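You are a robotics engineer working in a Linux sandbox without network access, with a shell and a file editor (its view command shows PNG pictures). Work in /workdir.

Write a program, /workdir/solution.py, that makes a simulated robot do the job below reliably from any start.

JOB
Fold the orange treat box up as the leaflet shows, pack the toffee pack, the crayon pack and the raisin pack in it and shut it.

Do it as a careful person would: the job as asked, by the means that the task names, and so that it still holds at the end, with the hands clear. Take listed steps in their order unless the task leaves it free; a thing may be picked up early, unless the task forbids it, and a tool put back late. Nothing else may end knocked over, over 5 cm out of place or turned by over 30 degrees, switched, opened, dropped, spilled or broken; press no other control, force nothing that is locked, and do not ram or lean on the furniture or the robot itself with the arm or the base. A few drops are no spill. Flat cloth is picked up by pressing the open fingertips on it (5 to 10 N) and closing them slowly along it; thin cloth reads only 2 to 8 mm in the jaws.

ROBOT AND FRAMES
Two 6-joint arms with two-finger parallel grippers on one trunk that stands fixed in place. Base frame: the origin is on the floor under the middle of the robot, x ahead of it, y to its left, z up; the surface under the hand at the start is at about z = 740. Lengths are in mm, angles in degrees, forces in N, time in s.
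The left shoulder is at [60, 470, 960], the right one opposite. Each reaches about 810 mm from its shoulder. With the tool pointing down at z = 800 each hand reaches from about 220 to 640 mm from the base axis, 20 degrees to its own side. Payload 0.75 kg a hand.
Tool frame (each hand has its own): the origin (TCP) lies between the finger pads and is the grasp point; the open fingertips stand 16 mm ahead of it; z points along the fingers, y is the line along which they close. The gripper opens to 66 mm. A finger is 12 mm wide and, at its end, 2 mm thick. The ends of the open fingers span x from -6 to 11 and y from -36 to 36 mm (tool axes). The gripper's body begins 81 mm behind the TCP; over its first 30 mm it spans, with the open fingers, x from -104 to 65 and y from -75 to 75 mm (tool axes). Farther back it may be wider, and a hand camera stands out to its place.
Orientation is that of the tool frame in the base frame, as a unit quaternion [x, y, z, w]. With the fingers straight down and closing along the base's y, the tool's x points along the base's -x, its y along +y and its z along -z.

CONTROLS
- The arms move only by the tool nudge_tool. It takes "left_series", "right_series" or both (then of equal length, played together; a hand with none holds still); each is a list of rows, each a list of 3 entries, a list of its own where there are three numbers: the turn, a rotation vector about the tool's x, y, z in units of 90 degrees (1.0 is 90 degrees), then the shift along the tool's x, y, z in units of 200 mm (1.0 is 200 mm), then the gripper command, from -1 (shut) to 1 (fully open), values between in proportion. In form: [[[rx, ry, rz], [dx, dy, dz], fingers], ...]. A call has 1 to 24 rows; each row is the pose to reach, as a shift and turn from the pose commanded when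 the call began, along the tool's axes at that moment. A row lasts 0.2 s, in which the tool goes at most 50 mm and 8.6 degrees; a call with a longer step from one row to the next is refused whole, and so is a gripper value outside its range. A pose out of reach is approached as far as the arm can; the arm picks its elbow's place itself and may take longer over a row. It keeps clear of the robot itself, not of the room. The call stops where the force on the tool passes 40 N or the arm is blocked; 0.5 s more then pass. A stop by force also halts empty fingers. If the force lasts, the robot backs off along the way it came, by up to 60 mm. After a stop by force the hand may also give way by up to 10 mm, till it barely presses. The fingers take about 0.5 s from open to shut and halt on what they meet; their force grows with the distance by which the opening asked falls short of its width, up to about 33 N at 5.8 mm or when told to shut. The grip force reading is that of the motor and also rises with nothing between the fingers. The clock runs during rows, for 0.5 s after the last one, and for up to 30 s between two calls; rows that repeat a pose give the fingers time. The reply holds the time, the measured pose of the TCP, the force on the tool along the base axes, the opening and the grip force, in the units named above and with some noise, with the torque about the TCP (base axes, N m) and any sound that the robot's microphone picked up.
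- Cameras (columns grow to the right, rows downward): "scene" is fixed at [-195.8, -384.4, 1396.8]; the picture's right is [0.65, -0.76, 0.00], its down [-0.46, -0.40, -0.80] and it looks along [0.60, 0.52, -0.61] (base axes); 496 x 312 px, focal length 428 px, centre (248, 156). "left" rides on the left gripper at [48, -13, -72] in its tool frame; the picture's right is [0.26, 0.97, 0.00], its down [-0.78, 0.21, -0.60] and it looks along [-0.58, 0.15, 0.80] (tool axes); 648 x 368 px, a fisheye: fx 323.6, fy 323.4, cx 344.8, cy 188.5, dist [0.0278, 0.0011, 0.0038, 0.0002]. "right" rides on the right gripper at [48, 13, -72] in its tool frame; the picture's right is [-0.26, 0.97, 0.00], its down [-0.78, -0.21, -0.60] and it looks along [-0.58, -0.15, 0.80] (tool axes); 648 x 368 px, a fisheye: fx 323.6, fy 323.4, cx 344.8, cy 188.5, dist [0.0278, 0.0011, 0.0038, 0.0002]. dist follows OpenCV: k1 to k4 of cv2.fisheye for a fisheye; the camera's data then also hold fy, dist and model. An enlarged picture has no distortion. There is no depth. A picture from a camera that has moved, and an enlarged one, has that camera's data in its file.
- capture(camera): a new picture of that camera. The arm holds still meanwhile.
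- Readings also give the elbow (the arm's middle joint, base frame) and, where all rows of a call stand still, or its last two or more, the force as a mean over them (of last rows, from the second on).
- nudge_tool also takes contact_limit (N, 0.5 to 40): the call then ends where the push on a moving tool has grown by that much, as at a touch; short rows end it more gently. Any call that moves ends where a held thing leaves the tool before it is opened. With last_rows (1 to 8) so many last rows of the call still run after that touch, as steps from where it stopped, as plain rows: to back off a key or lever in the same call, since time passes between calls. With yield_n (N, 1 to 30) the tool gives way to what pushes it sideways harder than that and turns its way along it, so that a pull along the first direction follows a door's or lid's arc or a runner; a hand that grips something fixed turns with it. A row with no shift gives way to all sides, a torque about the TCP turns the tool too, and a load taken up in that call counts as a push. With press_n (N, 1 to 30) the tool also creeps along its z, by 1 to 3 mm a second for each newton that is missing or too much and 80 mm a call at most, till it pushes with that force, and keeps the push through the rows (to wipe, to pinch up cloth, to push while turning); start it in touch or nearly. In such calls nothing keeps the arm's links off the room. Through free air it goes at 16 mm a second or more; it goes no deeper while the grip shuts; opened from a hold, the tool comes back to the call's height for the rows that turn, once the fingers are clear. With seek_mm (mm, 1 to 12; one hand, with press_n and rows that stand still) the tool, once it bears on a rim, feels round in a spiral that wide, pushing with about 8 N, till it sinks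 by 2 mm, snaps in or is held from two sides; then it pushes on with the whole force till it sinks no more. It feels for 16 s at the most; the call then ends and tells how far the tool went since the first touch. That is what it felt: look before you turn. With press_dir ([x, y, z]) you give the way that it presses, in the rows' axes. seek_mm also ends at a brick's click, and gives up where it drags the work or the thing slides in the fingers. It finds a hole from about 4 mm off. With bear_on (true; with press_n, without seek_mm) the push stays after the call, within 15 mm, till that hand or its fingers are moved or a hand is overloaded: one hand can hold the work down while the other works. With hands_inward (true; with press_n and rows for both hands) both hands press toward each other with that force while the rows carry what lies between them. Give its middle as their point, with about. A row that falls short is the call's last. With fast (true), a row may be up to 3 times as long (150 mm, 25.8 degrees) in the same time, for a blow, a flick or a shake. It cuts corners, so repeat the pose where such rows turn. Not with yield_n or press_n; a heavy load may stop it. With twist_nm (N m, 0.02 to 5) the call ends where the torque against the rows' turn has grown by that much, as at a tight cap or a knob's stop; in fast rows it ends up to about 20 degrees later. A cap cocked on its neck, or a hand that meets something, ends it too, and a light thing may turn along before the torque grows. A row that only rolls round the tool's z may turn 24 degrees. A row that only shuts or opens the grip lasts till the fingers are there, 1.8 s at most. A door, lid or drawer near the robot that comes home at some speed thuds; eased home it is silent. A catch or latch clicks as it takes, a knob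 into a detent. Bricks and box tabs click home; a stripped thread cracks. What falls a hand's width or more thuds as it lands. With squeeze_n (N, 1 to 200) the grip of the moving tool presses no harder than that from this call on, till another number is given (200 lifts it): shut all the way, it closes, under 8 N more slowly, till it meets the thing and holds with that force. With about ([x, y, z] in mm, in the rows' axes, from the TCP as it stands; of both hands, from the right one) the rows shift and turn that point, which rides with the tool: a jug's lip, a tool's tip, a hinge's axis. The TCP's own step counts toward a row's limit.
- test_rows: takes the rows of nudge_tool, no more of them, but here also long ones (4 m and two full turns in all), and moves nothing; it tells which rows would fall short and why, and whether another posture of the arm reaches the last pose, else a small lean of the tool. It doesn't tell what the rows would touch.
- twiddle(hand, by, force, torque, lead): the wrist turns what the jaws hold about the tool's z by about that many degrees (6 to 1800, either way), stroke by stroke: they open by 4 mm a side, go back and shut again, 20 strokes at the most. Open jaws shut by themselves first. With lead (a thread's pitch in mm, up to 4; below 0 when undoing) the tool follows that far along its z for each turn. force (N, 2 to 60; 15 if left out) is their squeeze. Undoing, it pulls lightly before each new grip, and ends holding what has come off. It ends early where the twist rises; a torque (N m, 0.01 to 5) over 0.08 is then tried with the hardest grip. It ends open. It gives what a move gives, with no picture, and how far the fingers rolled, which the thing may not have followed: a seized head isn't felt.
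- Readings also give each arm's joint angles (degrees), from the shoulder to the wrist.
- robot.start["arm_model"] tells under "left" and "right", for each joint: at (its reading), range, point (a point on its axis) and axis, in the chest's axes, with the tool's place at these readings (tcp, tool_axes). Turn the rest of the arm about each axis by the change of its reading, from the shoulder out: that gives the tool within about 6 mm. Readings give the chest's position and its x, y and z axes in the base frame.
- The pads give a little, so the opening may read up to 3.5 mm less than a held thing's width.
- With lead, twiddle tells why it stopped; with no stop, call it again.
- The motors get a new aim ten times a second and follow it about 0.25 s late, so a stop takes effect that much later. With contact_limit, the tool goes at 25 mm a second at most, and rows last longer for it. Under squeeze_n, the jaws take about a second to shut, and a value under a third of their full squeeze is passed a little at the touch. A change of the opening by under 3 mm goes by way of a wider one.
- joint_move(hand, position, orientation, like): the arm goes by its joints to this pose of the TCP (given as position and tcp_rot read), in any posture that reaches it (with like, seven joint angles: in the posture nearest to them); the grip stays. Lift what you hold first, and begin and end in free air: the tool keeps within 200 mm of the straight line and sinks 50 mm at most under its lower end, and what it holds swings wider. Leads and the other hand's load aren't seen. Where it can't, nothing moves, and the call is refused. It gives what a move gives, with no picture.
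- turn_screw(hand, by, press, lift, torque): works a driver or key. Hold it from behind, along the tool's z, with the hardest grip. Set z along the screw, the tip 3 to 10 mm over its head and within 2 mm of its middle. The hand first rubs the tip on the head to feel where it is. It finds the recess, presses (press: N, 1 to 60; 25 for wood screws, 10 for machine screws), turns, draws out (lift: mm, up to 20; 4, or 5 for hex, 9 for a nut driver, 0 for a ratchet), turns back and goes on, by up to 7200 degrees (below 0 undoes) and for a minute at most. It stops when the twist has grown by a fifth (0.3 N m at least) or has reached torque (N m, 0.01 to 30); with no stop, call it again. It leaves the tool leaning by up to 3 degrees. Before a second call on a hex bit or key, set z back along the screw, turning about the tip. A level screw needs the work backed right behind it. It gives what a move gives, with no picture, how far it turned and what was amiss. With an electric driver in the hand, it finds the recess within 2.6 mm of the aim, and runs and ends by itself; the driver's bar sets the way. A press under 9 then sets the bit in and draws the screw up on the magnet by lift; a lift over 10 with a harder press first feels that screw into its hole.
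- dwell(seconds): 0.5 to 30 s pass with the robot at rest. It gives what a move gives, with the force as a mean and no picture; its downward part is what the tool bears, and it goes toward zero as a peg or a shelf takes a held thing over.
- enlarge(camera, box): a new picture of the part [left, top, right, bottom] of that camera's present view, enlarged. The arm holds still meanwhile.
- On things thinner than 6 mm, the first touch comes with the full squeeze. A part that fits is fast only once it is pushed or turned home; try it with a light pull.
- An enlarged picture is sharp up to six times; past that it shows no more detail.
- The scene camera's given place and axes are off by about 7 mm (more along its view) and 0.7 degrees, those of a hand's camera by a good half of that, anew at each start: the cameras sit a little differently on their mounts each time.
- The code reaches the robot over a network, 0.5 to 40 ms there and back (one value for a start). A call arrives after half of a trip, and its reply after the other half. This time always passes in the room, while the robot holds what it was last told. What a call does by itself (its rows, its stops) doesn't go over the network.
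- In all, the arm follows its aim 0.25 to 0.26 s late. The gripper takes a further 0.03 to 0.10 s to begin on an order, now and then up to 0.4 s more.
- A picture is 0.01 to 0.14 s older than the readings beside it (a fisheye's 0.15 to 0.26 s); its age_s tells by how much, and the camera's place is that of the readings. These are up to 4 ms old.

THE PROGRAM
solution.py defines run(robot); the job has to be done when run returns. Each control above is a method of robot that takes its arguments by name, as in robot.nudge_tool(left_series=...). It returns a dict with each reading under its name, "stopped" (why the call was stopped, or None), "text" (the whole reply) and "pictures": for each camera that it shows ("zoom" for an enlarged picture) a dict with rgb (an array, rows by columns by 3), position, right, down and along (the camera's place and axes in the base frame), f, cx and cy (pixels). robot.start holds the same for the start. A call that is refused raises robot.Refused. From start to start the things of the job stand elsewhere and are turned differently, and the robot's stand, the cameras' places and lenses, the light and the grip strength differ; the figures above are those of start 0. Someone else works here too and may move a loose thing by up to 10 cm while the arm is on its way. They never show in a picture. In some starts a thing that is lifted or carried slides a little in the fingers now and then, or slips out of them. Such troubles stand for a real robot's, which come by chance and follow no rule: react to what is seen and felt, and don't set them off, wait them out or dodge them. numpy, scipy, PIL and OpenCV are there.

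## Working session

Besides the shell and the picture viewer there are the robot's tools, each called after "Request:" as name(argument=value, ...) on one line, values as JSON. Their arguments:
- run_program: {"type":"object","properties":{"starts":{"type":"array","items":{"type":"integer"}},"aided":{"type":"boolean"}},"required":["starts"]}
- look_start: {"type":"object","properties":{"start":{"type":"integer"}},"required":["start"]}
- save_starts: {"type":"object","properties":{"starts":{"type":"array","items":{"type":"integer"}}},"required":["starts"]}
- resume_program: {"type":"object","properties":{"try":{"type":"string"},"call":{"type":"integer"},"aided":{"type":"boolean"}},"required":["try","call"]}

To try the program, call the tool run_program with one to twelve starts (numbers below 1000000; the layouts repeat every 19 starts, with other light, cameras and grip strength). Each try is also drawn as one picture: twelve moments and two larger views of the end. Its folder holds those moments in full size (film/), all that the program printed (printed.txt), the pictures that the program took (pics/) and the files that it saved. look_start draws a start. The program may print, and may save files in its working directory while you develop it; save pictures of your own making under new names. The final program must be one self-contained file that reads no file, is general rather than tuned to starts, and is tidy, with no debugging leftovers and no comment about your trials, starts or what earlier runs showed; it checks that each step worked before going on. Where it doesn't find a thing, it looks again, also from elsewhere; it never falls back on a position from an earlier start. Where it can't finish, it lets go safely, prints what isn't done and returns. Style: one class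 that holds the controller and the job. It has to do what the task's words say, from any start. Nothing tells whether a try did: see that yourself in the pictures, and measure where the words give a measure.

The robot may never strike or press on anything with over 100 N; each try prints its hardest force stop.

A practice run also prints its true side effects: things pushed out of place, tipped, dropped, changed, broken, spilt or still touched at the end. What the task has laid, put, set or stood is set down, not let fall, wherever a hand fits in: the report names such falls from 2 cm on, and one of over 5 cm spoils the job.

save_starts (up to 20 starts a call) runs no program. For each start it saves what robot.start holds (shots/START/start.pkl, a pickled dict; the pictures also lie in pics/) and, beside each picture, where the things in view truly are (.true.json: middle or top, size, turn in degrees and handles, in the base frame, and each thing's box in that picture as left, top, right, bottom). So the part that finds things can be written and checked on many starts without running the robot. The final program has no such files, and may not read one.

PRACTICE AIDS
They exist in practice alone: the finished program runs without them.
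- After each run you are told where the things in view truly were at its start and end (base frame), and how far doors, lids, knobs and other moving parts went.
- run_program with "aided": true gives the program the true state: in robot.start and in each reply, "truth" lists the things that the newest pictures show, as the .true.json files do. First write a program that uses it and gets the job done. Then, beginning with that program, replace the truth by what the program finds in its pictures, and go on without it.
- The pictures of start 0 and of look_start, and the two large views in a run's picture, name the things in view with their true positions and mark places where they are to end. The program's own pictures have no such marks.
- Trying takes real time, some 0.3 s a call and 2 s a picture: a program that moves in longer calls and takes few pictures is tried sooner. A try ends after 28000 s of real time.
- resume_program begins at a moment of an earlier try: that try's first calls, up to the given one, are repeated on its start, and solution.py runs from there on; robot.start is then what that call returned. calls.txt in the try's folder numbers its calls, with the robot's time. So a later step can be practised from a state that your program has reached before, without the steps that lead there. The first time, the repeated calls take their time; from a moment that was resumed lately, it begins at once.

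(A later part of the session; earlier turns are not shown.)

```bash
cd /workdir && cat src/d_poses.py src/n_look.py src/m_ctrl.py
```

```text
# Where the hands wait, and where on the table the box stands for each part of the job, within both arms' reach.
PARKED = {"left": np.array([340.0, 310.0, 950.0]), "right": np.array([340.0, -230.0, 950.0])}
FOLDING_SPOT, PACKING_SPOT, RIGHT_WING_SPOT, CLOSING_SPOT = (362, 112), (360, 55), (368, -25), (382, 75)
# Poses (fingertips, facing, lean, toward) from which each hand's camera is calibrated on the flat blank.
SURVEY = {
    "left": [((370, 191, 898), 164, 43, 12), ((391, 151, 855), -55, 50, -73), ((303, 253, 893), -41, 46, -126),
             ((300, 150, 900), 0, 0, 0), ((490, 246, 855), 47, 42, -151), ((359, 80, 835), 24, 49, 46),
             ((504, 226, 863), 155, 38, -62)],
    "right": [((292, 36, 876), -37, 30, -9), ((323, 107, 909), -36, 38, 87), ((300, -20, 880), 20, 20, 40),
              ((348, -45, 867), 88, 43, 1), ((340, -32, 845), 103, 34, -53), ((334, -118, 857), 62, 50, 114),
              ((493, -56, 864), 108, 48, 111)]}
# Poses from which the right hand looks for the packs.
SEARCH = [((285, -95, 950), 0, 20, 180), ((270, 0, 930), -8, 28, 160), ((390, -60, 950), 0, 10, 160),
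          ((290, -170, 940), 0, 24, 180), ((300, 40, 910), -10, 25, 130)]
# Poses in the box's frame from which a hand looks at the box.
LOOKS = {
    "left": {"top": ((-60, 60, 150), 0, 0, 0), "ears": ((5, 150, 150), -90, 12, -90),
             "side": ((15, 130, 190), -90, 12, -90), "front": ((-70, 40, 190), 0, 10, 0)},
    "right": {"top": ((-60, -70, 150), 0, 15, 45), "side": ((15, -130, 190), 90, 15, 90),
              "front": ((-70, -20, 190), 0, 15, 20)}}
WATCH = (0, 170, 190), attitude(-90, 20, -90), FULL
# The attitudes (facing, lean, toward) of the hand that sweeps an ear, with the ear at 0, 50 and 130 degrees.
EAR_ATTITUDES = {("left", "back"): [(180, 45, -83), (172, 45, -60), (132, 45, -56)],
                 ("left", "front"): [(188, 38, -108), (175, 38, -95), (168, 38, -90)],
                 ("right", "back"): [(60, 41, 100), (27, 31, 55), (-20, 36, 24)],
                 ("right", "front"): [(-20, 23, 92), (-28, 24, 85), (-34, 24, 82)]}
# The outer fingertip's way (y, z) as it creases the top of an upright side flap.
CREASE = [(82, 69), (74, 68), (66, 62), (61, 54), (61, 48)]
# The inner fingertip's way (y, z, opening, tilt) over a raised side flap, and over one that was rolled before.
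ROLL = [(165, 54, 46, 10), (135, 56, 46, 10), (110, 68, 46, 10), (88, 73, 46, 10), (72, 71, 46, 10),
        (62, 60, 46, 10), (58, 50, 46, 10), (58, 36, 42, 10)]
ROLL_AGAIN = [(110, 62, 50, 34), (80, 62, 50, 34), (46, 64, 50, 34), (54, 56, 36, 22), (58, 48, 32, 12),
              (58, 36, 34, 10)]
# How far the fingers lean forward on a pack that goes into the tray, and on one that is only put aside.
PACKING_LEAN, LEANS = 28, (28, 18, 8, 0, -10, 40)
# How much of the tray's width the packs may take, so that the lid's wings pass beside them.
PACKED_WIDTH = 117.0
# The y along which a pack is carried past the lid and the cabinet, and how high above the table.
LANE, CARRY = -148.0, 30.0
# The turn that leans the right hand away from the left arm while both work on the lid.
ASIDE = turn(Y, -10)
TRIES = 4


def sin_cos(degrees):
    return np.sin(np.radians(degrees)), np.cos(np.radians(degrees))


def swung(out, normal, degrees):
    """The way out from a crease and the inward normal of a flap that is folded up from a panel."""
    sin, cos = sin_cos(degrees)
    return out * cos + normal * sin, normal * cos - out * sin


def stand_off(normal, frame):
    """How far the middle of the shut fingertips stays from the middle of a card that they touch."""
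    return CARD / 2 + 5.5 * abs(normal @ frame[:, 0]) + 2 * abs(normal @ frame[:, 1])


def pinch_pose(x, y, z, tilt, span, width):
    """One fingertip on a wall beside its left ear, the other farther out and raised by the tilt."""
    return np.array([x, y, z]) + turn(X, tilt) @ Y * span / 2, attitude(0, tilt, 90), width


def crank_pose(end, angle):
    """The fingers on the left ear of the back (end 1) or front wall (end -1), rolled along with the wall."""
    out, normal = swung(end * X, UP, angle)
    lean = np.interp(angle, (0, 60, 120, 170), (45, 38, 38, 45))
    fingers = attitude(0, lean, np.interp(angle, (60, 140), (-90, -90 if end > 0 else -104)))[:, 2]
    along, closing = swung(Y, normal, np.degrees(np.arctan(fingers @ normal / (fingers @ Y))))
    frame = np.c_[np.cross(closing, fingers), closing, fingers]
    frame = frame * (-1, -1, 1) if frame[:, 0] @ out < 0 else frame
    return np.array([end * 51.5, 80, CARD / 2]) + 25 * out + 29 * along + 12 * fingers, frame


def ear_pose(hand, wall, standing, angle, gap=0.0):
    """The shut fingertips behind an ear that is folded by this angle, on a wall that stands at that one."""
    frame = attitude(*(np.interp(angle, (0, 50, 130), knots) for knots in zip(*EAR_ATTITUDES[hand, wall])))
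    out, normal = swung(ENDS[wall] * X, UP, standing)
    along, inward = swung(SIDE[hand] * Y, normal, angle)
    point = np.array([ENDS[wall] * 51.5, SIDE[hand] * 80, CARD / 2]) + np.interp(angle, (0, 120), (11, 20)) * out
    point = point + 35 * along - inward * (stand_off(inward, frame) + gap)
    return np.maximum(point, (-np.inf, -np.inf, 16)), frame


def ramp_pose(side, y, z, width=56.0):
    """The outer fingertip at this place across a side flap, its pad leaning like a ramp."""
    frame = turn(X, -side * 34) @ attitude(0)
    return np.array([0, side * y, z]) - side * frame[:, 1] * width / 2, frame, width


def under_flap(side, angle):
    """The outer finger under a side flap that is raised by this angle: first the pad bears it, then the tip."""
    (sin, cos), (ramp_sin, ramp_cos) = sin_cos(angle), sin_cos(max(angle, 51))
    return ramp_pose(side, 81 + 106 * cos - 36 * ramp_cos, CARD / 2 + 106 * sin - 36 * ramp_sin)


def roll_pose(side, y, z, width, tilt=0.0):
    """The inner fingertip at this place across a side flap, the other one outside it."""
    frame = turn(X, -side * tilt) @ attitude(0, 30, 0)
    return np.array([0, side * y, z + 2.6]) + side * frame[:, 1] * width / 2, frame, width


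def lid_axes(slope, back):
    """The lid's crease, the way out along it and its inward normal, with the lid this far forward of upright."""
    return np.array([51.5, 0, CARD / 2]) + 49 * swung(X, UP, back)[0], *swung(UP, -X, slope)


def wing_pose(side, angle, slope, back):
    """The fingers on a lid wing from above, rolled along with it."""
    crease, out, normal = lid_axes(slope, back)
    along = swung(side * Y, normal, angle)[0]
    fingers, across = swung(-out, -along, np.interp(angle, (0, 50, 110, 150), (15, 15, 28, 25)))
    return crease + side * 72 * Y + 62 * out + 29 * along, np.c_[-across, np.cross(across, fingers), fingers]


def tuck_pose(angle, slope, back, slant=8.0):
    """The fingers on the tuck flap from its left end, rolled along with it."""
    crease, out, normal = lid_axes(slope, back)
    along = swung(out, normal, angle)[0]
    fingers, across = swung(-Y, -along, slant)
    return crease + 100 * out + 55 * Y + 22 * along, np.c_[-across, np.cross(across, fingers), fingers]


def tuck_touch(slope, angle, back, gap=0.0):
    """The shut fingertips on the outside of the tuck flap."""
    frame = attitude(90, np.interp(slope + angle, (80, 100), (24, 36)), 0) @ ASIDE
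    crease, out, normal = lid_axes(slope, back)
    along, inward = swung(out, normal, angle)
    return crease - 15 * Y + 100 * out + 22 * along - inward * (stand_off(inward, frame) + gap), frame, 0.0


def tuck_straddle(slope, angle, shift, width=None, reach=27.0):
    """The lower fingertip on the outside of the tuck flap; without a width, the upper one is on the lid."""
    lean = np.clip(np.interp(slope + angle, (100, 160), (36, 48)) + max(slope - 58, 0) / 4, 30, 52)
    closing = swung(X, UP, lean)[0]
    crease, out, normal = lid_axes(slope, 92)
    along, inward = swung(out, normal, angle)
    point = 100 * out + reach * along - inward * CARD / 2
    width = -(point @ normal + CARD / 2) / (closing @ normal) if width is None else width
    return crease + (shift, -12, 0) + point + closing * width / 2, attitude(90, lean, 0) @ ASIDE, width


def lid_touch(slope, shift, gap):
    """The shut fingertips on the outside of the lid."""
    frame = attitude(0, 8, -90)
    crease, out, normal = lid_axes(slope, 84)
    return crease + (shift, 38, 0) + 52 * out - normal * (stand_off(normal, frame) + gap), frame, 0.0

    # ------------------------------------------------------------------ looking

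    def snap(self, hand):
        """A picture from a hand's camera, placed by the arm's calibration."""
        arm = self.arms[hand]
        picture = self.robot.capture(camera=hand)["pictures"][hand]
        return make_view(picture, *camera_pose(arm, arm.read + arm.offset, arm.mount))

    def box_pose(self):
        return np.r_[self.origin[:2], np.degrees(np.arctan2(self.axes[1, 0], self.axes[0, 0]))]

    def put_box(self, x, y, degrees=0.0, z=TABLE):
        self.origin, self.axes = np.array([x, y, z], float), turn(UP, degrees)

    def calibrate(self):
        """Finds the flat blank, and from pictures of it how far the arms and cameras are from where they read."""
        sightings, mounts, blank = [], {}, self.box_pose()
        for hand in HANDS:
            self.park(OTHER[hand])
            views = []
            for tip, *angles in SURVEY[hand]:
                self.travel(hand, tip, attitude(*angles), FULL, hold=2, margin=25.0)
                views.append(self.snap(hand))
                fit = locate_camera(views[-1], blank)
                for degrees in (-25, 25):
                    if fit.share < 0.8:
                        fit = max(fit, locate_camera(views[-1], blank + (0, 0, degrees)), key=merit)
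                if fit.share >= 0.8 and fit.good >= 60:
                    sightings.append((hand, self.arms[hand].read.copy(), fit))
                    blank = (blank + fit.blank) / 2 if len(sightings) > 1 else fit.blank
            mounts[hand] = locate_mount(self.arms[hand], views)
            if sum(seen == hand for seen, _, _ in sightings) < 4 or mounts[hand].good < 100:
                raise Setback("the %s hand's camera does not see enough of the flat box" % hand)
        blank, errors, misses = calibrate_arms(self.arms, sightings, mounts, blank)
        self.put_box(*blank)
        if np.sort(misses)[-2] > 5 or misses.max() > 12:
            raise Setback("the pictures of the flat box do not agree")
        for hand, arm in self.arms.items():
            arm.offset, arm.mount = np.radians(errors[hand][:6]), errors[hand][6:]

    def fit_box(self, views, loose):
        """Fits the box's pose and folds to pictures; the loose folds may be far from what is expected."""
        def model(values):
            return placed(box_faces(dict(zip(HINGES, values[4:]))), *values[:4])

        def draw(values):
            faces = model(values)
            return [pixel_loops(view, faces) for view in views]

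        guess = np.r_[self.box_pose(), TABLE, [self.angles[name] for name in HINGES]]
        spread = np.r_[20.0, 20.0, 10.0, 1.0, [25.0 if name in loose else 3.0 for name in HINGES]]
        evidences = [card_evidence(view) for view in views]
        fit = fit_outline(evidences, draw, guess, spread, guess, (16, 10, 6, 4, 3))
        if fit.share < 0.95:
            firm = np.r_[spread[:4], np.full(len(HINGES), 2.0)]
            fit = max(fit, fit_outline(evidences, draw, guess, firm, guess, (16, 8, 4, 3)), key=merit)
        if fit.share < 0.93:
            free = np.eye(len(guess))[spread > 5]
            rough = climb(list(zip(views, evidences)), lambda change: model(guess + change @ free), np.zeros(len(free)),
                          free @ spread * 2, (0.8, 0.4, 0.2, 0.08))
            start = guess + rough @ free
            second = fit_outline(evidences, draw, np.r_[start[:3], guess[3:]], spread, start, (10, 6, 4, 3))
            fit = max(fit, second, key=merit)
        if fit.share < 0.8:
            faces = box_faces(self.angles)
            shifts = product(range(-120, 121, 30), range(-120, 121, 30), (-30, -10, 10, 30))
            rough = climb(list(zip(views, evidences)), lambda pose: placed(faces, *pose), guess[:3],
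                          np.array([150.0, 150.0, 60.0]), (0.1, 0.05, 0.02), guess[:3] + list(shifts))
            start = np.r_[rough, guess[3:]]
            moved = fit_outline(evidences, draw, start, spread, start, (16, 10, 6, 4, 3))
            fit = max(fit, moved, key=merit)
        return fit

    def look(self, hand, pose=None, expect=None):
        """Looks at the box, from elsewhere too if need be, and updates its pose and folds."""
        self.angles.update(expect or {})
        loose = set(expect or ())
        for name in [pose] + [name for name in LOOKS[hand] if name != pose]:
            if name:
                point, *angles = LOOKS[hand][name]
                self.approach(hand, point, attitude(*angles), FULL, hold=2)
            self.view = self.snap(hand)
            fit = self.fit_box([self.view], loose)
            if fit.share > 0.7 and fit.good > 60:
                shift = np.linalg.norm(fit.values[:2] - self.origin[:2])
                self.put_box(*fit.values[:4])
                self.angles = dict(zip(HINGES, fit.values[4:]))
                if self.holding and shift > 25:
                    raise Setback("the box is not where it was being held")
                return
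            loose = set(HINGES)
        raise Setback("the box is not to be made out")

    def find_packs(self, names):
        """Looks over the table until all these packs are found."""
        missing = set(names)
        for tip, *angles in SEARCH:
            self.travel("right", tip, attitude(*angles), FULL, hold=2)
            view = self.snap("right")
            if tip == SEARCH[0][0]:
                self.edge = min(table_edge(view) or self.edge, -215.0)
            for name in sorted(missing):
                fit = locate_pack(view, name)
                if fit and fit.share > 0.6 and fit.good > 70:
                    self.packs[name] = fit
                    missing.remove(name)
            if not missing:
                return
        raise Setback("the %s pack is not to be seen" % " and the ".join(sorted(missing)))


class BoxPacker:
    """Drives both arms and does the job."""

    def __init__(self, robot):
        self.robot = robot
        self.reply = robot.start
        self.arms = {hand: make_arm(robot.start, hand) for hand in HANDS}
        self.options, self.clicks, self.edge = {}, 0, -220.0
        self.origin, self.axes, self.angles = np.array([360.0, 125.0, TABLE]), np.eye(3), dict.fromkeys(HINGES, 0.0)
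        self.packs, self.packed, self.carried, self.holding, self.view = {}, {}, None, {}, None

    # ------------------------------------------------------------------ arms

    def pose(self, hand, aimed=False):
        """Where the middle of the fingertips is (or is aimed), and the tool axes, in the base frame."""
        arm = self.arms[hand]
        place, frame = forward(arm, (arm.goal if aimed else arm.read) + arm.offset)[:2]
        return place + frame @ TIP, frame

    def joints_for(self, hand, tip, frame, near=None):
        """Joint readings that put the fingertips at a pose, or None where it is out of reach."""
        arm = self.arms[hand]
        q = inverse(arm, tip - frame @ TIP, frame, (arm.goal if near is None else near) + arm.offset)
        if q is None or np.any(q - arm.offset < JOINT_LOW) or np.any(q - arm.offset > JOINT_HIGH):
            return None
        return q - arm.offset

    def take_reply(self, reply):
        self.reply = reply
        self.clicks += bool(re.search(r"heard:.*click", reply["text"]))
        for hand, arm in self.arms.items():
            angles = np.radians(reply[hand + "_joint angles"])[JOINTS]
            frame = Rotation.from_quat(reply[hand + "_tcp_rot"]).as_matrix()
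            q = inverse(arm, np.array(reply[hand + "_position"]), frame, angles)
            arm.read = angles if q is None else q

    def send(self, tracks):
        """Plays, for each hand, an equally long list of (joint command, opening)."""
        count = len(next(iter(tracks.values())))
        before = {hand: self.arms[hand].sent for hand in tracks}
        rows = []
        for k in range(count):
            parts = 1
            for hand, track in tracks.items():
                a, b = (forward(self.arms[hand], q) for q in (before[hand], track[k][0]))
                size = max(np.linalg.norm(a[0] - b[0]) / 46, np.linalg.norm(rotvec(a[1].T @ b[1])) / 0.14)
                parts = max(parts, int(np.ceil(size)))
            for part in range(1, parts + 1):
                rows.append({hand: (before[hand] + (track[k][0] - before[hand]) * part / parts, track[k][1])
                             for hand, track in tracks.items()})
            before = {hand: track[k][0] for hand, track in tracks.items()}
        for first in range(0, len(rows), 24):
            batch, series = rows[first:first + 24], {}
            for hand in tracks:
                arm = self.arms[hand]
                p0, r0 = forward(arm, arm.sent)[:2]
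                series[hand + "_series"] = [
                    [(rotvec(r0.T @ r) / (np.pi / 2)).tolist(), (r0.T @ (p - p0) / 200).tolist(), 2 * width / FULL - 1]
                    for (p, r, _, _), width in ((forward(arm, row[hand][0]), row[hand][1]) for row in batch)]
            try:
                self.take_reply(self.robot.nudge_tool(**series, **self.options))
            except self.robot.Refused as refusal:
                for hand in tracks:
                    self.arms[hand].goal = self.arms[hand].read.copy()
                raise Setback("a move was refused: %s" % refusal)
            self.options = {}
            stopped = self.reply["stopped"] or ("out of reach" if "out of reach" in self.reply["text"] else "")
            for hand, arm in self.arms.items():
                if hand in tracks:
                    arm.sent, arm.width = batch[-1][hand]
                if stopped and (hand in tracks or hand + " hand" in stopped):
                    arm.sent = arm.read.copy()
            if "left the tool" in stopped:
                done = first + int(re.search(r"row (\d+)", stopped).group(1)) - 1
                return self.send({hand: [row[hand] for row in rows[done:]] for hand in tracks})
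            if stopped:
                for hand in tracks:
                    self.arms[hand].goal = self.arms[hand].read.copy()
                raise Setback("a move was cut short: " + stopped)

    def follow(self, paths, hold=0, free=True):
        """Follows lists of (joint readings, opening), leading each joint by what friction holds it back."""
        count = max(len(path) for path in paths.values()) + hold
        tracks, runs = {}, {}
        for hand, path in paths.items():
            arm = self.arms[hand]
            at, command, run, track = arm.read.copy(), arm.sent - arm.lead, np.zeros(6), []
            for k in range(count):
                q, width = path[min(k, len(path) - 1)]
                step = q - at
                moves = np.abs(step) > np.radians(0.03)
                command = np.where(moves, q - np.where(step > 0, arm.lag[1], arm.lag[0]), command)
                run = np.where(moves, np.where(run * step > 0, run + step, step), run)
                at = np.where(moves, q, at)
                arm.lead = arm.extra + (deflection(arm, q, arm.push) if arm.push.any() else 0)
                track.append((command + arm.lead, width))
            arm.goal, tracks[hand], runs[hand] = path[-1][0], track, run
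        self.send(tracks)
        if free and hold:
            for hand, run in runs.items():
                arm = self.arms[hand]
                miss = arm.read - arm.sent - np.where(run > 0, arm.lag[1], arm.lag[0])
                astray = (np.abs(run) > np.radians(1.0)) & (np.abs(miss) > 2.5 * LAG_SPREAD)
                arm.sent = arm.sent + miss * astray
                for j in np.flatnonzero((np.abs(run) > np.radians(0.1)) & ~astray):
                    arm.lag[int(run[j] > 0), j] += 0.6 * miss[j]
                arm.lag = np.clip(arm.lag, JOINT_LAG - LAG_SPREAD, JOINT_LAG + LAG_SPREAD)

    def plan(self, hand, poses, step=8.0):
        """Joint path along straight lines through poses (tip, frame, opening) of the base frame."""
        arm = self.arms[hand]
        tip, frame = self.pose(hand, aimed=True)
        q, width, path = arm.goal, arm.width, []
        for to_tip, to_frame, to_width in poses:
            to_width = width if to_width is None else to_width
            twist = rotvec(frame.T @ to_frame)
            parts = int(max(1, np.ceil(np.linalg.norm(to_tip - tip) / step),
                            np.ceil(np.degrees(np.linalg.norm(twist)) / min(7.0, step / 2))))
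            for t in np.arange(1, parts + 1) / parts:
                q = self.joints_for(hand, tip + (to_tip - tip) * t, frame @ rot(twist * t), q)
                if q is None:
                    raise Setback("the %s hand cannot reach %s" % (hand, np.round(to_tip)))
                path.append((q, width + (to_width - width) * t))
            tip, frame, width = to_tip, to_frame, to_width
        return path

    def settle(self, hands, within=0.8, tries=3):
        """Corrects hands in free air until their fingertips are where they are aimed."""
        for _ in range(tries):
            late = [hand for hand in hands
                    if np.linalg.norm(self.pose(hand)[0] - self.pose(hand, aimed=True)[0]) > within]
            if not late:
                return
            self.follow({hand: [(self.arms[hand].goal, self.arms[hand].width)] for hand in late}, hold=1)

    def insist(self, hands, tries=2):
        """Leans harder on what holds the hands back from where they are aimed."""
        for _ in range(tries):
            for hand in hands:
                arm = self.arms[hand]
                arm.extra = np.clip(arm.extra + (arm.goal - arm.read) * SOFT_JOINTS, -0.14, 0.14)
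            self.follow({hand: [(self.arms[hand].goal, self.arms[hand].width)] for hand in hands}, hold=1, free=False)

    def posture(self, hand, tip, frame):
        """Joint readings for a pose with the wrist not flipped, or None."""
        arm = self.arms[hand]
        for roll, twist in ((0, 0), (1.4, 0), (-1.4, 0), (0, 2), (0, -2), (1.4, 2), (1.4, -2), (-1.4, 2), (-1.4, -2)):
            q = inverse(arm, tip - frame @ TIP, frame, np.array([arm.rest[0], 0.6, 1.6, roll, 1.0, twist]))
            if q is not None:
                q = (q - arm.offset + np.pi) % (2 * np.pi) - np.pi
                if q[4] > 0 and np.all(q > JOINT_LOW) and np.all(q < JOINT_HIGH):
                    return q
        return None

    def clear_way(self, hand, goal, width, margin):
        """Joint readings to pass through, up to the goal, that keep clear of the box, the room and the other arm."""
        arm, other = self.arms[hand], self.arms[OTHER[hand]]
        other, box = arm_shape(other, other.goal, other.width), self.to_base(box_points(self.angles))

        def clearance(q):
            shape = arm_shape(arm, q, width)
            return min(arm_gap(shape, other) - 4, room_left(shape, self.edge) - 8, gap_to_hand(shape, box) - margin,
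                       shape.points[:, 2].min() - TABLE - 15 - margin)

        def lifted(q):
            place, frame = forward(arm, q + arm.offset)[:2]
            return [self.joints_for(hand, place + frame @ TIP + np.array(shift) * (1, SIDE[hand], 1), frame, q)
                    for shift in ((0, 0, 60), (0, 70, 40), (0, 80, 120))]

        @lru_cache(maxsize=None)
        def leg(first, last):
            count = 3 + int(np.abs(stops[last] - stops[first]).max() / 0.12)
            return min(clearance(q) for q in np.linspace(stops[first], stops[last], count))

        stops = [arm.goal, goal, self.posture(hand, PARKED[hand], attitude(0))] + lifted(arm.goal) + lifted(goal)
        ways = [(0, *out, *hub, *back, 1) for out in ((), (3,), (4,), (5,)) for hub in ((), (2,))
                for back in ((), (6,), (7,), (8,))]
        ways = [list(zip(way, way[1:])) for way in ways if all(stops[k] is not None for k in way)]
        ways.sort(key=lambda way: sum(np.abs(stops[a] - stops[b]).max() + 0.1 for a, b in way))
        enough = min(16.0, clearance(arm.goal) - 2, clearance(goal) - 2)
        chosen = next((way for way in ways if all(leg(*pair) >= enough for pair in way)), None)
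        chosen = chosen or max(ways, key=lambda way: min(leg(*pair) for pair in way))
        return [stops[last] for _, last in chosen]

    def travel(self, hand, tip, frame, width=None, hold=0, margin=0.0):
        """Goes by the joints, through free air, to a pose of the base frame."""
        arm = self.arms[hand]
        goal = self.posture(hand, np.asarray(tip, float), frame)
        if goal is None:
            raise Setback("the %s hand cannot reach %s" % (hand, np.round(tip)))
        width = arm.width if width is None else width
        if np.abs(goal - arm.goal).max() < 0.02 and width == arm.width:
            return
        path, at = [], arm.goal
        for stop in self.clear_way(hand, goal, max(width, self.reply[hand + "_grip_width"]), margin):
            path += [(q, width) for q in np.linspace(at, stop, 2 + int(np.abs(stop - at).max() / 0.13))[1:]]
            at = stop
        self.follow({hand: path}, hold=hold)

    def approach(self, hand, point, frame, width=None, **options):
        """Travels to a pose of the box's frame."""
        self.travel(hand, self.to_base(point), self.axes @ frame, width, **options)

    def park(self, hand):
        self.travel(hand, PARKED[hand], attitude(0), FULL)

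    def press(self, hand, force):
        """Bears down on what the fingertips touch, without sliding, until the hand is moved again."""
        arm = self.arms[hand]
        lead = deflection(arm, arm.read, -force * UP)
        slack = (arm.lag[0] - arm.lag[1]) / 2
        command = arm.read - arm.lag.mean(0) + lead + np.clip(lead, -slack, slack)
        arm.goal = arm.read.copy()
        self.send({hand: [(arm.sent + (command - arm.sent) * t, arm.width) for t in (0.5, 1.0)]})

    def bear(self, hand, force):
        """Has a hand bear down with this force on top of its next moves."""
        self.arms[hand].push = -force * UP

    def relax(self, hand):
        """Has a hand push on nothing from its next move on."""
        self.arms[hand].push, self.arms[hand].extra = np.zeros(3), np.zeros(6)

    def loosen(self, hand, width):
        """Takes all push off a hand where it is, and only then opens its fingers."""
        arm = self.arms[hand]
        self.relax(hand)
        arm.lead = np.zeros(6)
        self.press(hand, 0)
        self.squeeze(200)
        self.follow({hand: [(arm.read, width)]}, hold=2, free=False)

    def squeeze(self, force):
        """Limits the grip of the hand that moves next."""
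        self.options = {"squeeze_n": force}

    def wait(self, seconds):
        self.take_reply(self.robot.dwell(seconds=seconds))

    def to_base(self, points):
        return self.origin + np.asarray(points, float) @ self.axes.T

    def to_box(self, point):
        return (np.asarray(point, float) - self.origin) @ self.axes

    def go(self, step=8.0, hold=0, free=False, exact=False, **routes):
        """Moves hands together through waypoints (point, frame, opening) given in the box's frame."""
        paths = {}
        for hand, route in routes.items():
            frame, poses = self.pose(hand, aimed=True)[1], []
            for point, *more in route:
                frame = self.axes @ more[0] if more and more[0] is not None else frame
                poses.append((self.to_base(point), frame, more[1] if len(more) > 1 else None))
            paths[hand] = self.plan(hand, poses, step)
        self.follow(paths, hold=max(hold, int(exact)), free=free or exact)
        if exact:
            self.settle(list(routes))

    def move(self, hand, *route, **options):
        self.go(**options, **{hand: route})

    def aim(self, hand):
        """The pose at which a hand is aimed, in the box's frame."""
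        tip, frame = self.pose(hand, aimed=True)
        return self.to_box(tip), self.axes.T @ frame

    def tip(self, hand):
        """Where a hand's fingertips are, in the box's frame."""
        return self.to_box(self.pose(hand)[0])
```

```bash
cd /workdir && sed -n 298,375p src/p_job.py && cat src/b_box.py
```

```text
            if q is None or q[4] < 0.2 or abs(q[3]) > 1.8:
                return False
            shape = arm_shape(self.arms["right"], q, pack.size[1] + 18)
            if (room_left(shape, self.edge, max(600, pack.place[0] + 40)) < 7 + margin / 4
                    or gap_to_hand(shape, box) < margin or gap_to_hand(shape, others) < 2 + margin / 8):
                return False
        return True

    def grip_frame(self, pack, others, leans, box, margin=4.0):
        """Tool axes, and their lean, in which the right hand can take a pack across its width."""
        for tilt, lean in product((0, 7, 14, 20, -10, -20, 28, -30), leans):
            for yaw in (pack.yaw, pack.yaw - np.copysign(180, pack.yaw))[:1 + (abs(pack.yaw) > 60)]:
                frame = turn(heading(yaw), -tilt) @ attitude(yaw, lean, yaw)
                if self.has_room(pack, frame, others, box, margin):
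                    return frame, lean
        return None, None

    def lies_well(self, pack, others, margin=8.0):
        """Whether a pack is clear of the folding and can be taken from there once the tray stands."""
        rim = pack_points(pack)
        x, y = np.abs(rim[:, 0] - FOLDING_SPOT[0]), FOLDING_SPOT[1] - rim[:, 1]
        if self.angles["right inner"] < 80:
            swept = np.concatenate([placed([box_points({})], *pose)[0]
                                    for pose in np.linspace(self.box_pose(), (*FOLDING_SPOT, 0), 4)])
            if np.any((x < 40 + margin / 2) & (y < 232 + margin / 2) | (x < 100 + margin / 2) & (y < 180 + margin / 2)):
                return False
            if cdist(rim[:, :2], swept[:, :2]).min() < 4 + margin:
                return False
        tray = placed([box_points(TRAY)], *PACKING_SPOT, 0)[0]
        return pack.place[1] < -70 and self.grip_frame(pack, others, [PACKING_LEAN], tray, margin)[1] is not None

    def easiest(self, names):
        """One of these packs that can be taken now, else a pack that is in the way of that."""
        box = self.to_base(box_points(self.angles))
        for name in sorted(self.packs, key=lambda name: (name not in names, self.packs[name].place[1])):
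            if self.grip_frame(self.packs[name], self.beside(name), LEANS, box)[1] is not None:
                return name
        raise Setback("the %s pack is out of the hand's reach" % names[0])

    def take_pack(self, name, leans):
        """Looks at a pack from above, grips it and lifts it a little; returns the tool's lean."""
        for _ in range(4):
            expected = self.packs[name].place
            tips = [np.maximum(np.r_[expected[:2], 0] - (55 + back, back / 2, 0), (250, -165, TABLE + 135))
                    for back in range(0, 200, 20)]
            tip = next((tip for tip in tips if self.posture("right", tip, attitude(0)) is not None), tips[-1])
            self.travel("right", tip, attitude(0), FULL, hold=2)
            pack = locate_pack(self.snap("right"), name)
            if not pack or pack.share < 0.6 or pack.good < 60:
                self.find_packs([name])
                continue
            self.packs[name] = pack
            if np.linalg.norm(pack.place - expected) < 25:
                break
        else:
            raise Setback("the %s pack is not where it was seen" % name)
        frame, lean = self.grip_frame(pack, self.beside(name), leans, self.to_base(box_points(self.angles)))
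        if frame is None:
            raise Setback("the %s pack is out of the hand's reach" % name)
        point = self.to_box(pack.place)
        self.travel("right", pack.place + (CARRY + 10) * UP, frame, pack.size[1] + 18)
        self.move("right", (point + 22 * UP,), step=20, exact=True)
        self.move("right", (point,), step=6, hold=1)
        self.grip("right", 15)
        self.carried = name
        self.check_load()
        self.move("right", (point + CARRY * UP,), step=10)
        return lean

    def carry(self, point, frame):
        """Carries a pack low, along the free lane, to above a point of the base frame."""
        here = self.pose("right", aimed=True)[0]
        past_lid = abs(here[0] - point[0]) > 40 and max(here[0], point[0]) > 420
        way = [(here[0], LANE), (point[0], LANE)] if past_lid else []
        poses = [(np.array([x, y, here[2]]), frame, None) for x, y in way + [point[:2]]]
        self.follow({"right": self.plan("right", poses, 20.0)}, hold=1)
        self.check_load()



# The box's own frame: origin under the middle of its floor, x toward the lid, y to the left, z up.
CARD = 3.0
# Each pack's size, and its colour as weights of a pixel's warmth and redness.
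PACKS = {
    "crayon": SimpleNamespace(size=(30, 70, 17), tint=(-4.5, 0.0), warm=-1),
    "toffee": SimpleNamespace(size=(36, 62, 18), tint=(6.0, -11.0), warm=1),
    "raisin": SimpleNamespace(size=(34, 50, 18), tint=(-5.2, 7.5), warm=1)}


def both_sides(half):
    return half + [(x, -y) for x, y in half[::-1]]


def box_panels():
    """Each panel of the flat blank: its parent, a point of its crease, the way out from there, its outline."""
    panels = {
        "floor": (None, (0, 0), (1, 0), both_sides([(-51.5, 83.2), (51.5, 83.2)])),
        "front": ("floor", (-51.5, 0), (-1, 0),
                  both_sides([(-89.5, 0.5), (-91, 5.5), (-95, 9.3), (-100, 10.7), (-100, 81.7), (-51.5, 81.7)])),
        "back": ("floor", (51.5, 0), (1, 0), both_sides([(51.5, 81.7), (100.5, 81.7)])),
        "lid": ("back", (100.5, 0), (1, 0), both_sides([(100.5, 73), (200.6, 73)])),
        "tuck": ("lid", (200.6, 0), (1, 0),
                 both_sides([(200.6, 68.2), (221, 68.2), (229, 67.5), (236, 63), (241, 56), (242.7, 46)]))}
    ear = [(98.5, 80), (96.5, 104), (81, 128.3), (57.5, 128.3), (54, 124.5), (54, 80)]
    for side, sign in zip(HANDS, (1, -1)):
        for name, parent, crease, outline in (
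                ("back ear", "back", 80, ear), ("front ear", "front", 80, [(-x, y) for x, y in ear]),
                ("outer", "floor", 83.2, [(-52.7, 83.2), (-52.7, 132.2), (52.7, 132.2), (52.7, 83.2)]),
                ("top", side + " outer", 132.2, [(-52.7, 132.2), (-52.7, 134), (-48.7, 134), (-48.7, 139),
                                                 (48.7, 139), (48.7, 134), (52.7, 134), (52.7, 132.2)]),
                ("inner", side + " top", 139, [(-48.7, 139), (-45.8, 187.5), (-9.7, 187.5), (-8, 190.5),
                                               (8, 190.5), (9.7, 187.5), (45.8, 187.5), (48.7, 139)]),
                ("wing", "lid", 72, [(102.5, 72), (104, 79), (109, 86), (118, 95), (130, 104), (145, 112.6),
                                     (179, 112.6), (194, 73.5), (194, 72)])):
            panels[side + " " + name] = (parent, (0, sign * crease), (0, sign), [(x, sign * y) for x, y in outline])
    return {name: SimpleNamespace(parent=parent, crease=np.r_[crease, CARD / 2], axis=np.cross(np.r_[out, 0.0], UP),
                                  outline=np.array(outline, float))
            for name, (parent, crease, out, outline) in panels.items()}


PANELS = box_panels()
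HINGES = [name for name in PANELS if name != "floor"]
ENDS = {"back": 1, "front": -1}
TRAY = {"back": 84, "front": 84, **{name: 90 for name in HINGES if name.endswith(("ear", "outer", "top", "inner"))}}


def folded(angles):
    """For each panel, the turn and the shift that take points of the flat blank to where these folds put them."""
    places = {None: (np.eye(3), np.zeros(3))}
    for name, panel in PANELS.items():
        frame, shift = places[panel.parent]
        step = rot(panel.axis * np.radians(angles.get(name, 0.0)))
        places[name] = frame @ step, shift + frame @ (panel.crease - step @ panel.crease)
    return places
```

```bash
cd /workdir && diff src_092/p_job.py src/p_job.py; diff src_092/d_poses.py src/d_poses.py; diff src_092/n_look.py src/n_look.py;  diff src_092/m_ctrl.py src/m_ctrl.py; sed -n '/def locate_pack/,/^def table_edge/p' src/c_see.py
```

```text
252c252
<         self.bring(FOLDING_SPOT, 20, 8)
---
>         self.bring(FOLDING_SPOT, *((14, 5) if hand == "left" else (20, 8)))
292,293c292,293
<     def grip_frame(self, pack, others, leans, box, margin=4.0):
<         """Tool axes, and their lean, in which the right hand can take a pack across its width."""
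---
>     def has_room(self, pack, frame, others, box, margin):
>         """Whether the right hand, with these tool axes, fits round a pack and just above it."""
296,297c296
< 
<         def fits(rise, frame):
---
>         for rise in (0, CARRY + 10):
302,303c301,304
<             return (room_left(shape, self.edge, max(600, pack.place[0] + 40)) > 7 + margin / 4
<                     and gap_to_hand(shape, box) > margin and gap_to_hand(shape, others) > 2 + margin / 8)
---
>             if (room_left(shape, self.edge, max(600, pack.place[0] + 40)) < 7 + margin / 4
>                     or gap_to_hand(shape, box) < margin or gap_to_hand(shape, others) < 2 + margin / 8):
>                 return False
>         return True
304a306,307
>     def grip_frame(self, pack, others, leans, box, margin=4.0):
>         """Tool axes, and their lean, in which the right hand can take a pack across its width."""
308c311
<                 if fits(0, frame) and fits(CARRY + 10, frame):
---
>                 if self.has_room(pack, frame, others, box, margin):
391,394c394,397
<         pack = self.packs[name]
<         others = [pack_points(other) for other in self.beside(name)]
<         others = np.concatenate(others + [self.to_base(box_points(self.angles))])[:, :2]
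<         for spot in ((x, y) for y in (-176, -150, -120) for x in range(300, 561, 10)):
---
>         frame = attitude(0, self.take_pack(name, LEANS), 0)
>         pack, others, box = self.packs[name], self.beside(name), self.to_base(box_points(self.angles))
>         taken = np.concatenate([pack_points(other) for other in others] + [box])[:, :2]
>         for spot in ((x, y) for y in (-176, -150, -120) for x in range(300, 561, 10) if x < 440 or y > LANE - 5):
396,398c399,401
<             if (spot[0] < 440 or spot[1] > LANE - 5) and cdist(pack_points(laid)[:, :2], others).min() > 16:
<                 if self.lies_well(laid, self.beside(name), 16.0):
<                     break
---
>             if (cdist(pack_points(laid)[:, :2], taken).min() > 16 and self.has_room(laid, frame, others, box, 4.0)
>                     and self.lies_well(laid, others, 16.0)):
>                 break
401,402c404
<         lean = self.take_pack(name, LEANS)
<         self.carry(laid.place, attitude(0, lean, 0))
---
>         self.carry(laid.place, frame)
409,411c411
<         """Where across the tray's floor a pack of this width goes: the first in the middle, the others beside it."""
<         if not self.packed:
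<             return 0.0
---
>         """Where across the tray's floor a pack of this width goes: along a side wall, the last one in between."""
413,414c413,417
<         side, edge = min((1, max(edges)), (-1, -min(edges)), key=lambda option: option[1])
<         return side * (min(edge + 12, 62 - width) + width / 2)
---
>         edges = sorted(edges + [-PACKED_WIDTH / 2, PACKED_WIDTH / 2])
>         low, high = max(zip(edges[::2], edges[1::2]), key=lambda gap: gap[1] - gap[0])
>         if high == PACKED_WIDTH / 2:
>             return high - width / 2
>         return low + width / 2 if low == -PACKED_WIDTH / 2 else (low + high) / 2
423c426
<         tilt = 15 * np.sign(across)
---
>         tilt = np.interp(across, (-35, -20, 20, 35), (-15, 0, 0, 15))
425c428
<         point = np.array([4, across, CARD + size[2] / 2 + size[1] / 2 * abs(sin_cos(tilt)[0])])
---
>         point = np.array([4, across, CARD + size[2] / 2 + 4.5])
37a38,39
> # How much of the tray's width the packs may take, so that the lid's wings pass beside them.
> PACKED_WIDTH = 117.0
def locate_pack(view, name, floor=TABLE):
    """Where a pack lies and how it is turned, or None where the picture does not show it."""
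    tint = pack_tint(view, name)
    mask = ((tint > 0.4) & (view.bright > 0.3)).astype(np.uint8)
    mask = cv2.morphologyEx(cv2.morphologyEx(mask, cv2.MORPH_OPEN, np.ones((3, 3))), cv2.MORPH_CLOSE, np.ones((9, 9)))
    count, labels, stats, middles = cv2.connectedComponentsWithStats(mask)
    blobs = []
    for label in range(1, count):
        spot = ray_to_level(view, middles[label], floor + 14)
        area = stats[label, cv2.CC_STAT_AREA] * (np.linalg.norm(spot - view.place) / view.focal[0]) ** 2
        if 300 < area < 6000 and 190 < spot[0] < 670 and -260 < spot[1] < 300:
            blobs.append((area, label, spot))
    if not blobs:
        return None
    _, label, spot = max(blobs, key=lambda blob: blob[0])
    evidence = np.clip(2.4 * tint / np.median(tint[labels == label]) - 1, -1, 1)
    evidence *= view.bright > np.where(evidence > 0, 0.2, 0.42)
    hull = covered(mask.shape, [cv2.convexHull(np.argwhere(labels == label)[:, ::-1])[:, 0]])
    core = cv2.erode(hull | (evidence > 0.99), np.ones((5, 5)))
    filled = np.where(core > 0, 1.0, evidence).astype(np.float32)
    wide, long, high = PACKS[name].size
    fits = []
    for size in ((long, wide, high), (long, high, wide)):
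        faces = block_faces(size)
        for yaw in (-60, 0, 60):
            def model(values):
                return placed(faces, *values, floor)
            spread = np.array([30.0, 30.0, 90.0])
            rough = climb([(view, filled)], model, np.r_[spot[:2], yaw], spread, (0.2, 0.07))
            fit = fit_outline([filled], lambda values: [pixel_loops(view, model(values))], rough, spread, rough,
                              (8, 4, 3))
            fit.size, fit.place = size, np.r_[fit.values[:2], floor + size[2] / 2]
            fit.yaw = (fit.values[2] + 90) % 180 - 90
            fits.append(fit)
            if fit.share > 0.85 and fit.good > 40 and size[2] == high:
                return fit
    best = max(fits, key=lambda fit: merit(fit) * (1.3 if fit.size[2] == high else 1.0))
    return best if best.good > 15 else None
```

```bash
cd /workdir && cat t9.py t15.py | head -80; ls runs | tail -40; ls runs/099_start1000/pics | tail -8; sed -n '/^def make_view/,/^def pack_tint/p' src/c_see.py | head -170
```

```text
import pickle,numpy as np,glob,json,sys,time,cv2
exec(''.join(open('/workdir/src/'+f).read() for f in 'a_head.py b_box.py c_see.py d_poses.py m_ctrl.py n_look.py p_job.py'.split()))
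np.set_printoptions(precision=1,suppress=True,linewidth=200)
def load(run):
    """-> {call: (record, view)}"""
    fs=sorted(f for f in glob.glob('/workdir/runs/%s/pics/*.png'%run) if not f.split('/')[-1].startswith('000'))
    vs=sorted(glob.glob('/workdir/runs/%s/v???.pkl'%run)); out={}
    for f,v in zip(fs[-len(vs):],vs):
        d=pickle.load(open(v,'rb')); p=json.load(open(f[:-3]+'json')); assert d['hand'] in f,(f,v)
        p['rgb']=cv2.imread(f)[...,::-1]; d['file']=f; out[int(v[-7:-4])]=(d,make_view(p,d['place'],d['axes']))
    return out
class R: start=pickle.load(open('/workdir/shots/5/start.pkl','rb'))
if __name__=='__main__':
    V=load('088_start13'); c=BoxPacker(R); rg=np.random.default_rng(0)
    for n,(d,v) in V.items():
        try: f=pickle.load(open('runs/088_start13/f%03d.pkl'%n,'rb'))
        except OSError: continue
        o=[]
        for k in range(3):
            a=rg.uniform(0,6.3); e=np.r_[np.array([np.cos(a),np.sin(a)])*rg.uniform(50,100),rg.uniform(-25,25)]
            c.put_box(*(f['values'][:3]+e)); c.angles=dict(d['angles']); t=time.time(); g=c.fit_box([v],f['loose'])
            o.append('%.0f/%.0f g%d %.2f %.0fs'%(np.linalg.norm(g.values[:2]-f['values'][:2]),np.abs(g.values[4:]-f['values'][4:]).max(),g.good,g.share,time.time()-t))
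        print(n,d['hand'][0],' | '.join(o))
exec(open('t9.py').read().split("if __name__")[0])
from mont import mont
exec('def show'+open('vz.py').read().split('def show')[1])
ims=[]
for run,n in (('091_start27',485),('091_start7',597),('091_start2',517)):
    V=load(run); d,v=V[n]; f=pickle.load(open('runs/%s/f%03d.pkl'%(run,n),'rb')); val=f['values']; print(dict(zip(HINGES,val[4:].round())))
    ev=card_evidence(v); L=pixel_loops(v,placed(box_faces(dict(zip(HINGES,val[4:]))),*val[:4]))
    p=np.concatenate(L); c0=(p.min(0)+p.max(0))/2; x,y=int(c0[0]-100),int(max(0,c0[1]-90))
    for im in (v.rgb[...,::-1].astype(np.uint8),show(v,ev,L)): ims.append(cv2.resize(im[y:y+180,x:x+200],None,fx=2,fy=2,interpolation=cv2.INTER_CUBIC))
cv2.imwrite('v/a.png',np.vstack([np.hstack(ims[0::2]),np.hstack(ims[1::2])]))
091_start2
091_start20
091_start22
091_start24
091_start27
091_start33
091_start34
091_start35
091_start4
091_start7
092_start114
092_start115
092_start119
092_start120
092_start123
092_start124
092_start125
092_start127
092_start128
092_start129
092_start131
092_start132
093_start119
094_start119
095_start119
096_start119
097_start119
098_start119
099_start1000
099_start1001
099_start1002
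099_start1003
099_start1004
099_start1005
099_start1006
099_start1007
099_start1008
099_start1009
099_start1010
099_start1011
563_left.json
563_left.png
584_left.json
584_left.png
593_left.json
593_left.png
644_left.json
644_left.png
def make_view(picture, place, axes):
    """A picture with its lens, its camera's pose and what each pixel's colour says."""
    rgb = cv2.GaussianBlur(picture["rgb"].astype(np.float32), (0, 0), 0.7)
    total, bright = rgb.sum(2) + 1, rgb.max(2)
    warm, red = (rgb[..., 0] - rgb[..., 2]) / total, (rgb[..., 0] - rgb[..., 1]) / total
    pale = (np.abs(warm) < 0.1) & (bright > 0.6 * np.percentile(bright, 97))
    cloth = [np.median(v[pale]) for v in (warm, red, bright)] if pale.sum() > 200 else (0.0, 0.0, 180.0)
    return SimpleNamespace(
        place=place, axes=axes, warm=warm - cloth[0], red=red - cloth[1], bright=bright / cloth[2], rgb=rgb,
        focal=np.array([picture["f"], picture["fy"]]), centre=np.array([picture["cx"], picture["cy"]]) - 0.5,
        bend=np.r_[picture["dist"][::-1], 1.0])


def project(view, points):
    """Columns and rows at which a hand's camera shows points of the base frame."""
    x, y, z = ((points - view.place) @ view.axes).T
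    radius = np.hypot(x, y) + 1e-9
    angle = np.minimum(np.arctan2(radius, z), 1.7)
    scale = angle * np.polyval(view.bend, angle ** 2) / radius
    return np.stack([x * scale, y * scale], -1) * view.focal + view.centre


def card_evidence(view):
    """1 where a pixel shows orange card, -1 where it shows the tablecloth, 0 where it shows something else."""
    hue = np.abs(view.red - 0.63 * view.warm) < 0.035 + 0.1 * np.abs(view.warm)
    sure = hue & (view.warm > 0.2) & (view.bright > 0.75)
    level = np.clip(np.median(view.warm[sure]), 0.25, 0.5) if sure.sum() > 200 else 0.4
    evidence = np.clip(2 * view.warm / level - 1, -1, 1)
    return evidence * (hue & (view.bright > np.interp(evidence, (0.5, 1), (0.45, 0.3))))


def covered(shape, loops):
    """The pixels inside any of these outlines."""
    mask = np.zeros(shape, np.uint8)
    for loop in loops:
        cv2.fillPoly(mask, [np.round(loop * 16).astype(np.int32)], 1, shift=4)
    return mask


def pixel_loops(view, faces):
    return np.split(project(view, np.concatenate(faces)), np.cumsum([len(face) for face in faces[:-1]]))


def climb(sights, model, guess, spread, sizes, starts=()):
    """Coarse search for the values at which a model covers most of its colour and least of the cloth."""
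    small = [(view, cv2.resize(evidence, None, fx=0.5, fy=0.5, interpolation=cv2.INTER_AREA))
             for view, evidence in sights]

    def score(values):
        faces = model(values)
        return sum(evidence[covered(evidence.shape, [loop / 2 - 0.25 for loop in pixel_loops(view, faces)]) > 0].sum()
                   for view, evidence in small) - 8 * np.sum(((values - guess) / spread) ** 2)

    values = max([np.array(guess, float), *starts], key=score)
    best = score(values)
    for size in sizes:
        for _ in range(8):
            before = best
            for step in np.r_[np.diag(spread * size), -np.diag(spread * size)]:
                tried = score(values + step)
                if tried > best:
                    values, best = values + step, tried
            if best == before:
                break
    return values


def match_outline(evidence, loops, reach):
    """Pairs the points of a drawn shape's silhouette with the nearest edges of the picture across them."""
    mask = cv2.morphologyEx(covered(evidence.shape, loops), cv2.MORPH_CLOSE, np.ones((5, 5), np.uint8))
    points = np.concatenate(loops)
    along = np.concatenate([np.roll(loop, -1, 0) - np.roll(loop, 1, 0) for loop in loops])
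    normals = unit(along[:, ::-1] * (1, -1) + 1e-9)

    def read(image, places, beyond):
        return ndimage.map_coordinates(image, np.moveaxis(places[..., ::-1], -1, 0), order=1, cval=beyond)

    ahead, behind = (read(mask.astype(np.float32), points + side * 1.8 * normals, 1.0) < 0.5 for side in (1, -1))
    chosen = np.flatnonzero(ahead != behind)
    normals = normals[chosen] * np.where(ahead[chosen], 1, -1)[:, None]
    steps = np.arange(-reach - 2.5, reach + 3.1, 0.5)
    lines = read(evidence, points[chosen, None] + normals[:, None] * steps[:, None], 0.0)
    inner, before, after, outer = lines[:, :-11], lines[:, 5:-6], lines[:, 6:-5], lines[:, 11:]
    offsets = np.where((inner > 0.3) & (before > 0) & (after <= 0) & (outer < -0.3),
                       steps[5:-6] + 0.5 * before / np.maximum(before - after, 1e-6), np.inf)
    offsets = offsets[np.arange(len(chosen)), np.abs(offsets).argmin(1)] if len(chosen) else np.zeros(0)
    found = np.isfinite(offsets)
    plain = np.abs(lines[:, [len(steps) // 2 - 6, len(steps) // 2 + 6]]).min(1) > 0.3
    targets = points[chosen[found]] + normals[found] * offsets[found, None]
    return chosen[found], normals[found], targets, int((plain | found).sum())


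def fit_outline(evidences, draw, guess, spread, start, reaches):
    """Fits values so that the silhouettes that draw(values) gives lie on the edges in the pictures."""
    values, prior = np.array(start, float), np.diag(1 / spread ** 2)
    for reach in reaches:
        matches = [match_outline(evidence, loops, reach) for evidence, loops in zip(evidences, draw(values))]

        def misses(tried):
            return np.concatenate([((np.concatenate(loops)[chosen] - targets) * normals).sum(1)
                                   for loops, (chosen, normals, targets, _) in zip(draw(tried), matches)])

        miss = misses(values)
        slopes = np.array([misses(values + step) - miss for step in np.eye(len(values)) * 0.05]).T / 0.05
        change = np.zeros(len(values))
        for _ in range(5):
            weights = 0.25 / (1 + ((miss + slopes @ change) / (reach / 3)) ** 2) ** 2
            knowledge = slopes.T @ (slopes * weights[:, None]) + prior
            change = -np.linalg.solve(knowledge, slopes.T @ (weights * miss) + prior @ (values - guess))
        values = values + change
    good = int((np.abs(miss + slopes @ change) < 2).sum())
    return SimpleNamespace(values=values, doubt=np.linalg.inv(knowledge), good=good,
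                           share=good / max(1, sum(match[3] for match in matches)))


def merit(fit):
    return fit.good * fit.share


def moved_view(view, change):
    """The view from a camera shifted (mm) and turned (degrees) in the base frame."""
    return SimpleNamespace(**{**vars(view), "place": view.place + change[:3],
                              "axes": rot(np.radians(change[3:])) @ view.axes})


def locate_camera(view, blank):
    """The camera's pose in the frame of the flat blank, from a rough pose (x, y, turn) of the blank."""
    evidence, flat = card_evidence(view), box_faces({})
    blank = climb([(view, evidence)], lambda values: placed(flat, *values), blank, np.array([60.0, 60.0, 24.0]),
                  (0.5, 0.25, 0.12, 0.05))
    faces = placed(flat, *blank)
    fit = fit_outline([evidence], lambda change: [pixel_loops(moved_view(view, change), faces)], np.zeros(6),
                      np.array([30.0, 30.0, 20.0, 5.0, 5.0, 5.0]), np.zeros(6), (30, 24, 18, 12, 8, 5, 3, 3))
    seen, back = moved_view(view, fit.values), turn(UP, -blank[2])
    both = np.kron(np.eye(2), back)
    fit.place, fit.axes = back @ (seen.place - (*blank[:2], TABLE)), back @ seen.axes
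    fit.doubt, fit.blank = both @ fit.doubt @ both.T, blank
    return fit


def finger_faces(side):
    """The outlines of the four faces of an open finger's end, in tool axes."""
    rings = [np.array([[x0, side * y0, z], [x1, side * y0, z], [x1, side * y1, z], [x0, side * y1, z]])
             for z, x0, x1, y0, y1 in FINGER]
    return [sampled(np.array([rings[0][k - 1], rings[0][k], rings[1][k], rings[1][k - 1]]), 0.8) for k in range(4)]


def locate_mount(arm, views):
    """How a camera sits off its mount, from where its pictures show the hand's own dark fingertips."""
    evidence = np.clip((0.62 - np.sort([view.bright for view in views], 0)[-2]) / 0.3, -1, 1)
    view = SimpleNamespace(**{**vars(views[0]), "place": arm.lens, "axes": arm.lens_axes})
    faces = finger_faces(1) + finger_faces(-1)
    return fit_outline([evidence], lambda change: [pixel_loops(moved_view(view, change), faces)], np.zeros(6),
                       np.array([4.0, 4.0, 4.0, 0.3, 0.3, 0.3]), np.zeros(6), (36, 24, 16, 10, 6, 3))


def calibrate_arms(arms, sightings, mounts, blank):
    """Fits both arms' joint offsets and camera mounts and the blank's pose to the cameras' poses over the blank."""
    def whitener(doubt):
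        return np.linalg.cholesky(np.linalg.inv(doubt)).T

    play = np.diag([1, 1, 1, 0.06, 0.06, 0.06])
    seen = [(hand, q, fit, whitener(fit.doubt / 3 + play)) for hand, q, fit in sightings]
    held = {hand: whitener(fit.doubt + np.diag([0.1, 0.1, 0.1, 0, 0, 0])) for hand, fit in mounts.items()}

    def misses(values):
        own, back = dict(zip(HANDS, values[3:].reshape(2, 12))), turn(UP, -values[2])
        rows = []
        for hand, q, fit, weight in seen:
            place, axes = camera_pose(arms[hand], q + np.radians(own[hand][:6]), own[hand][6:])
```

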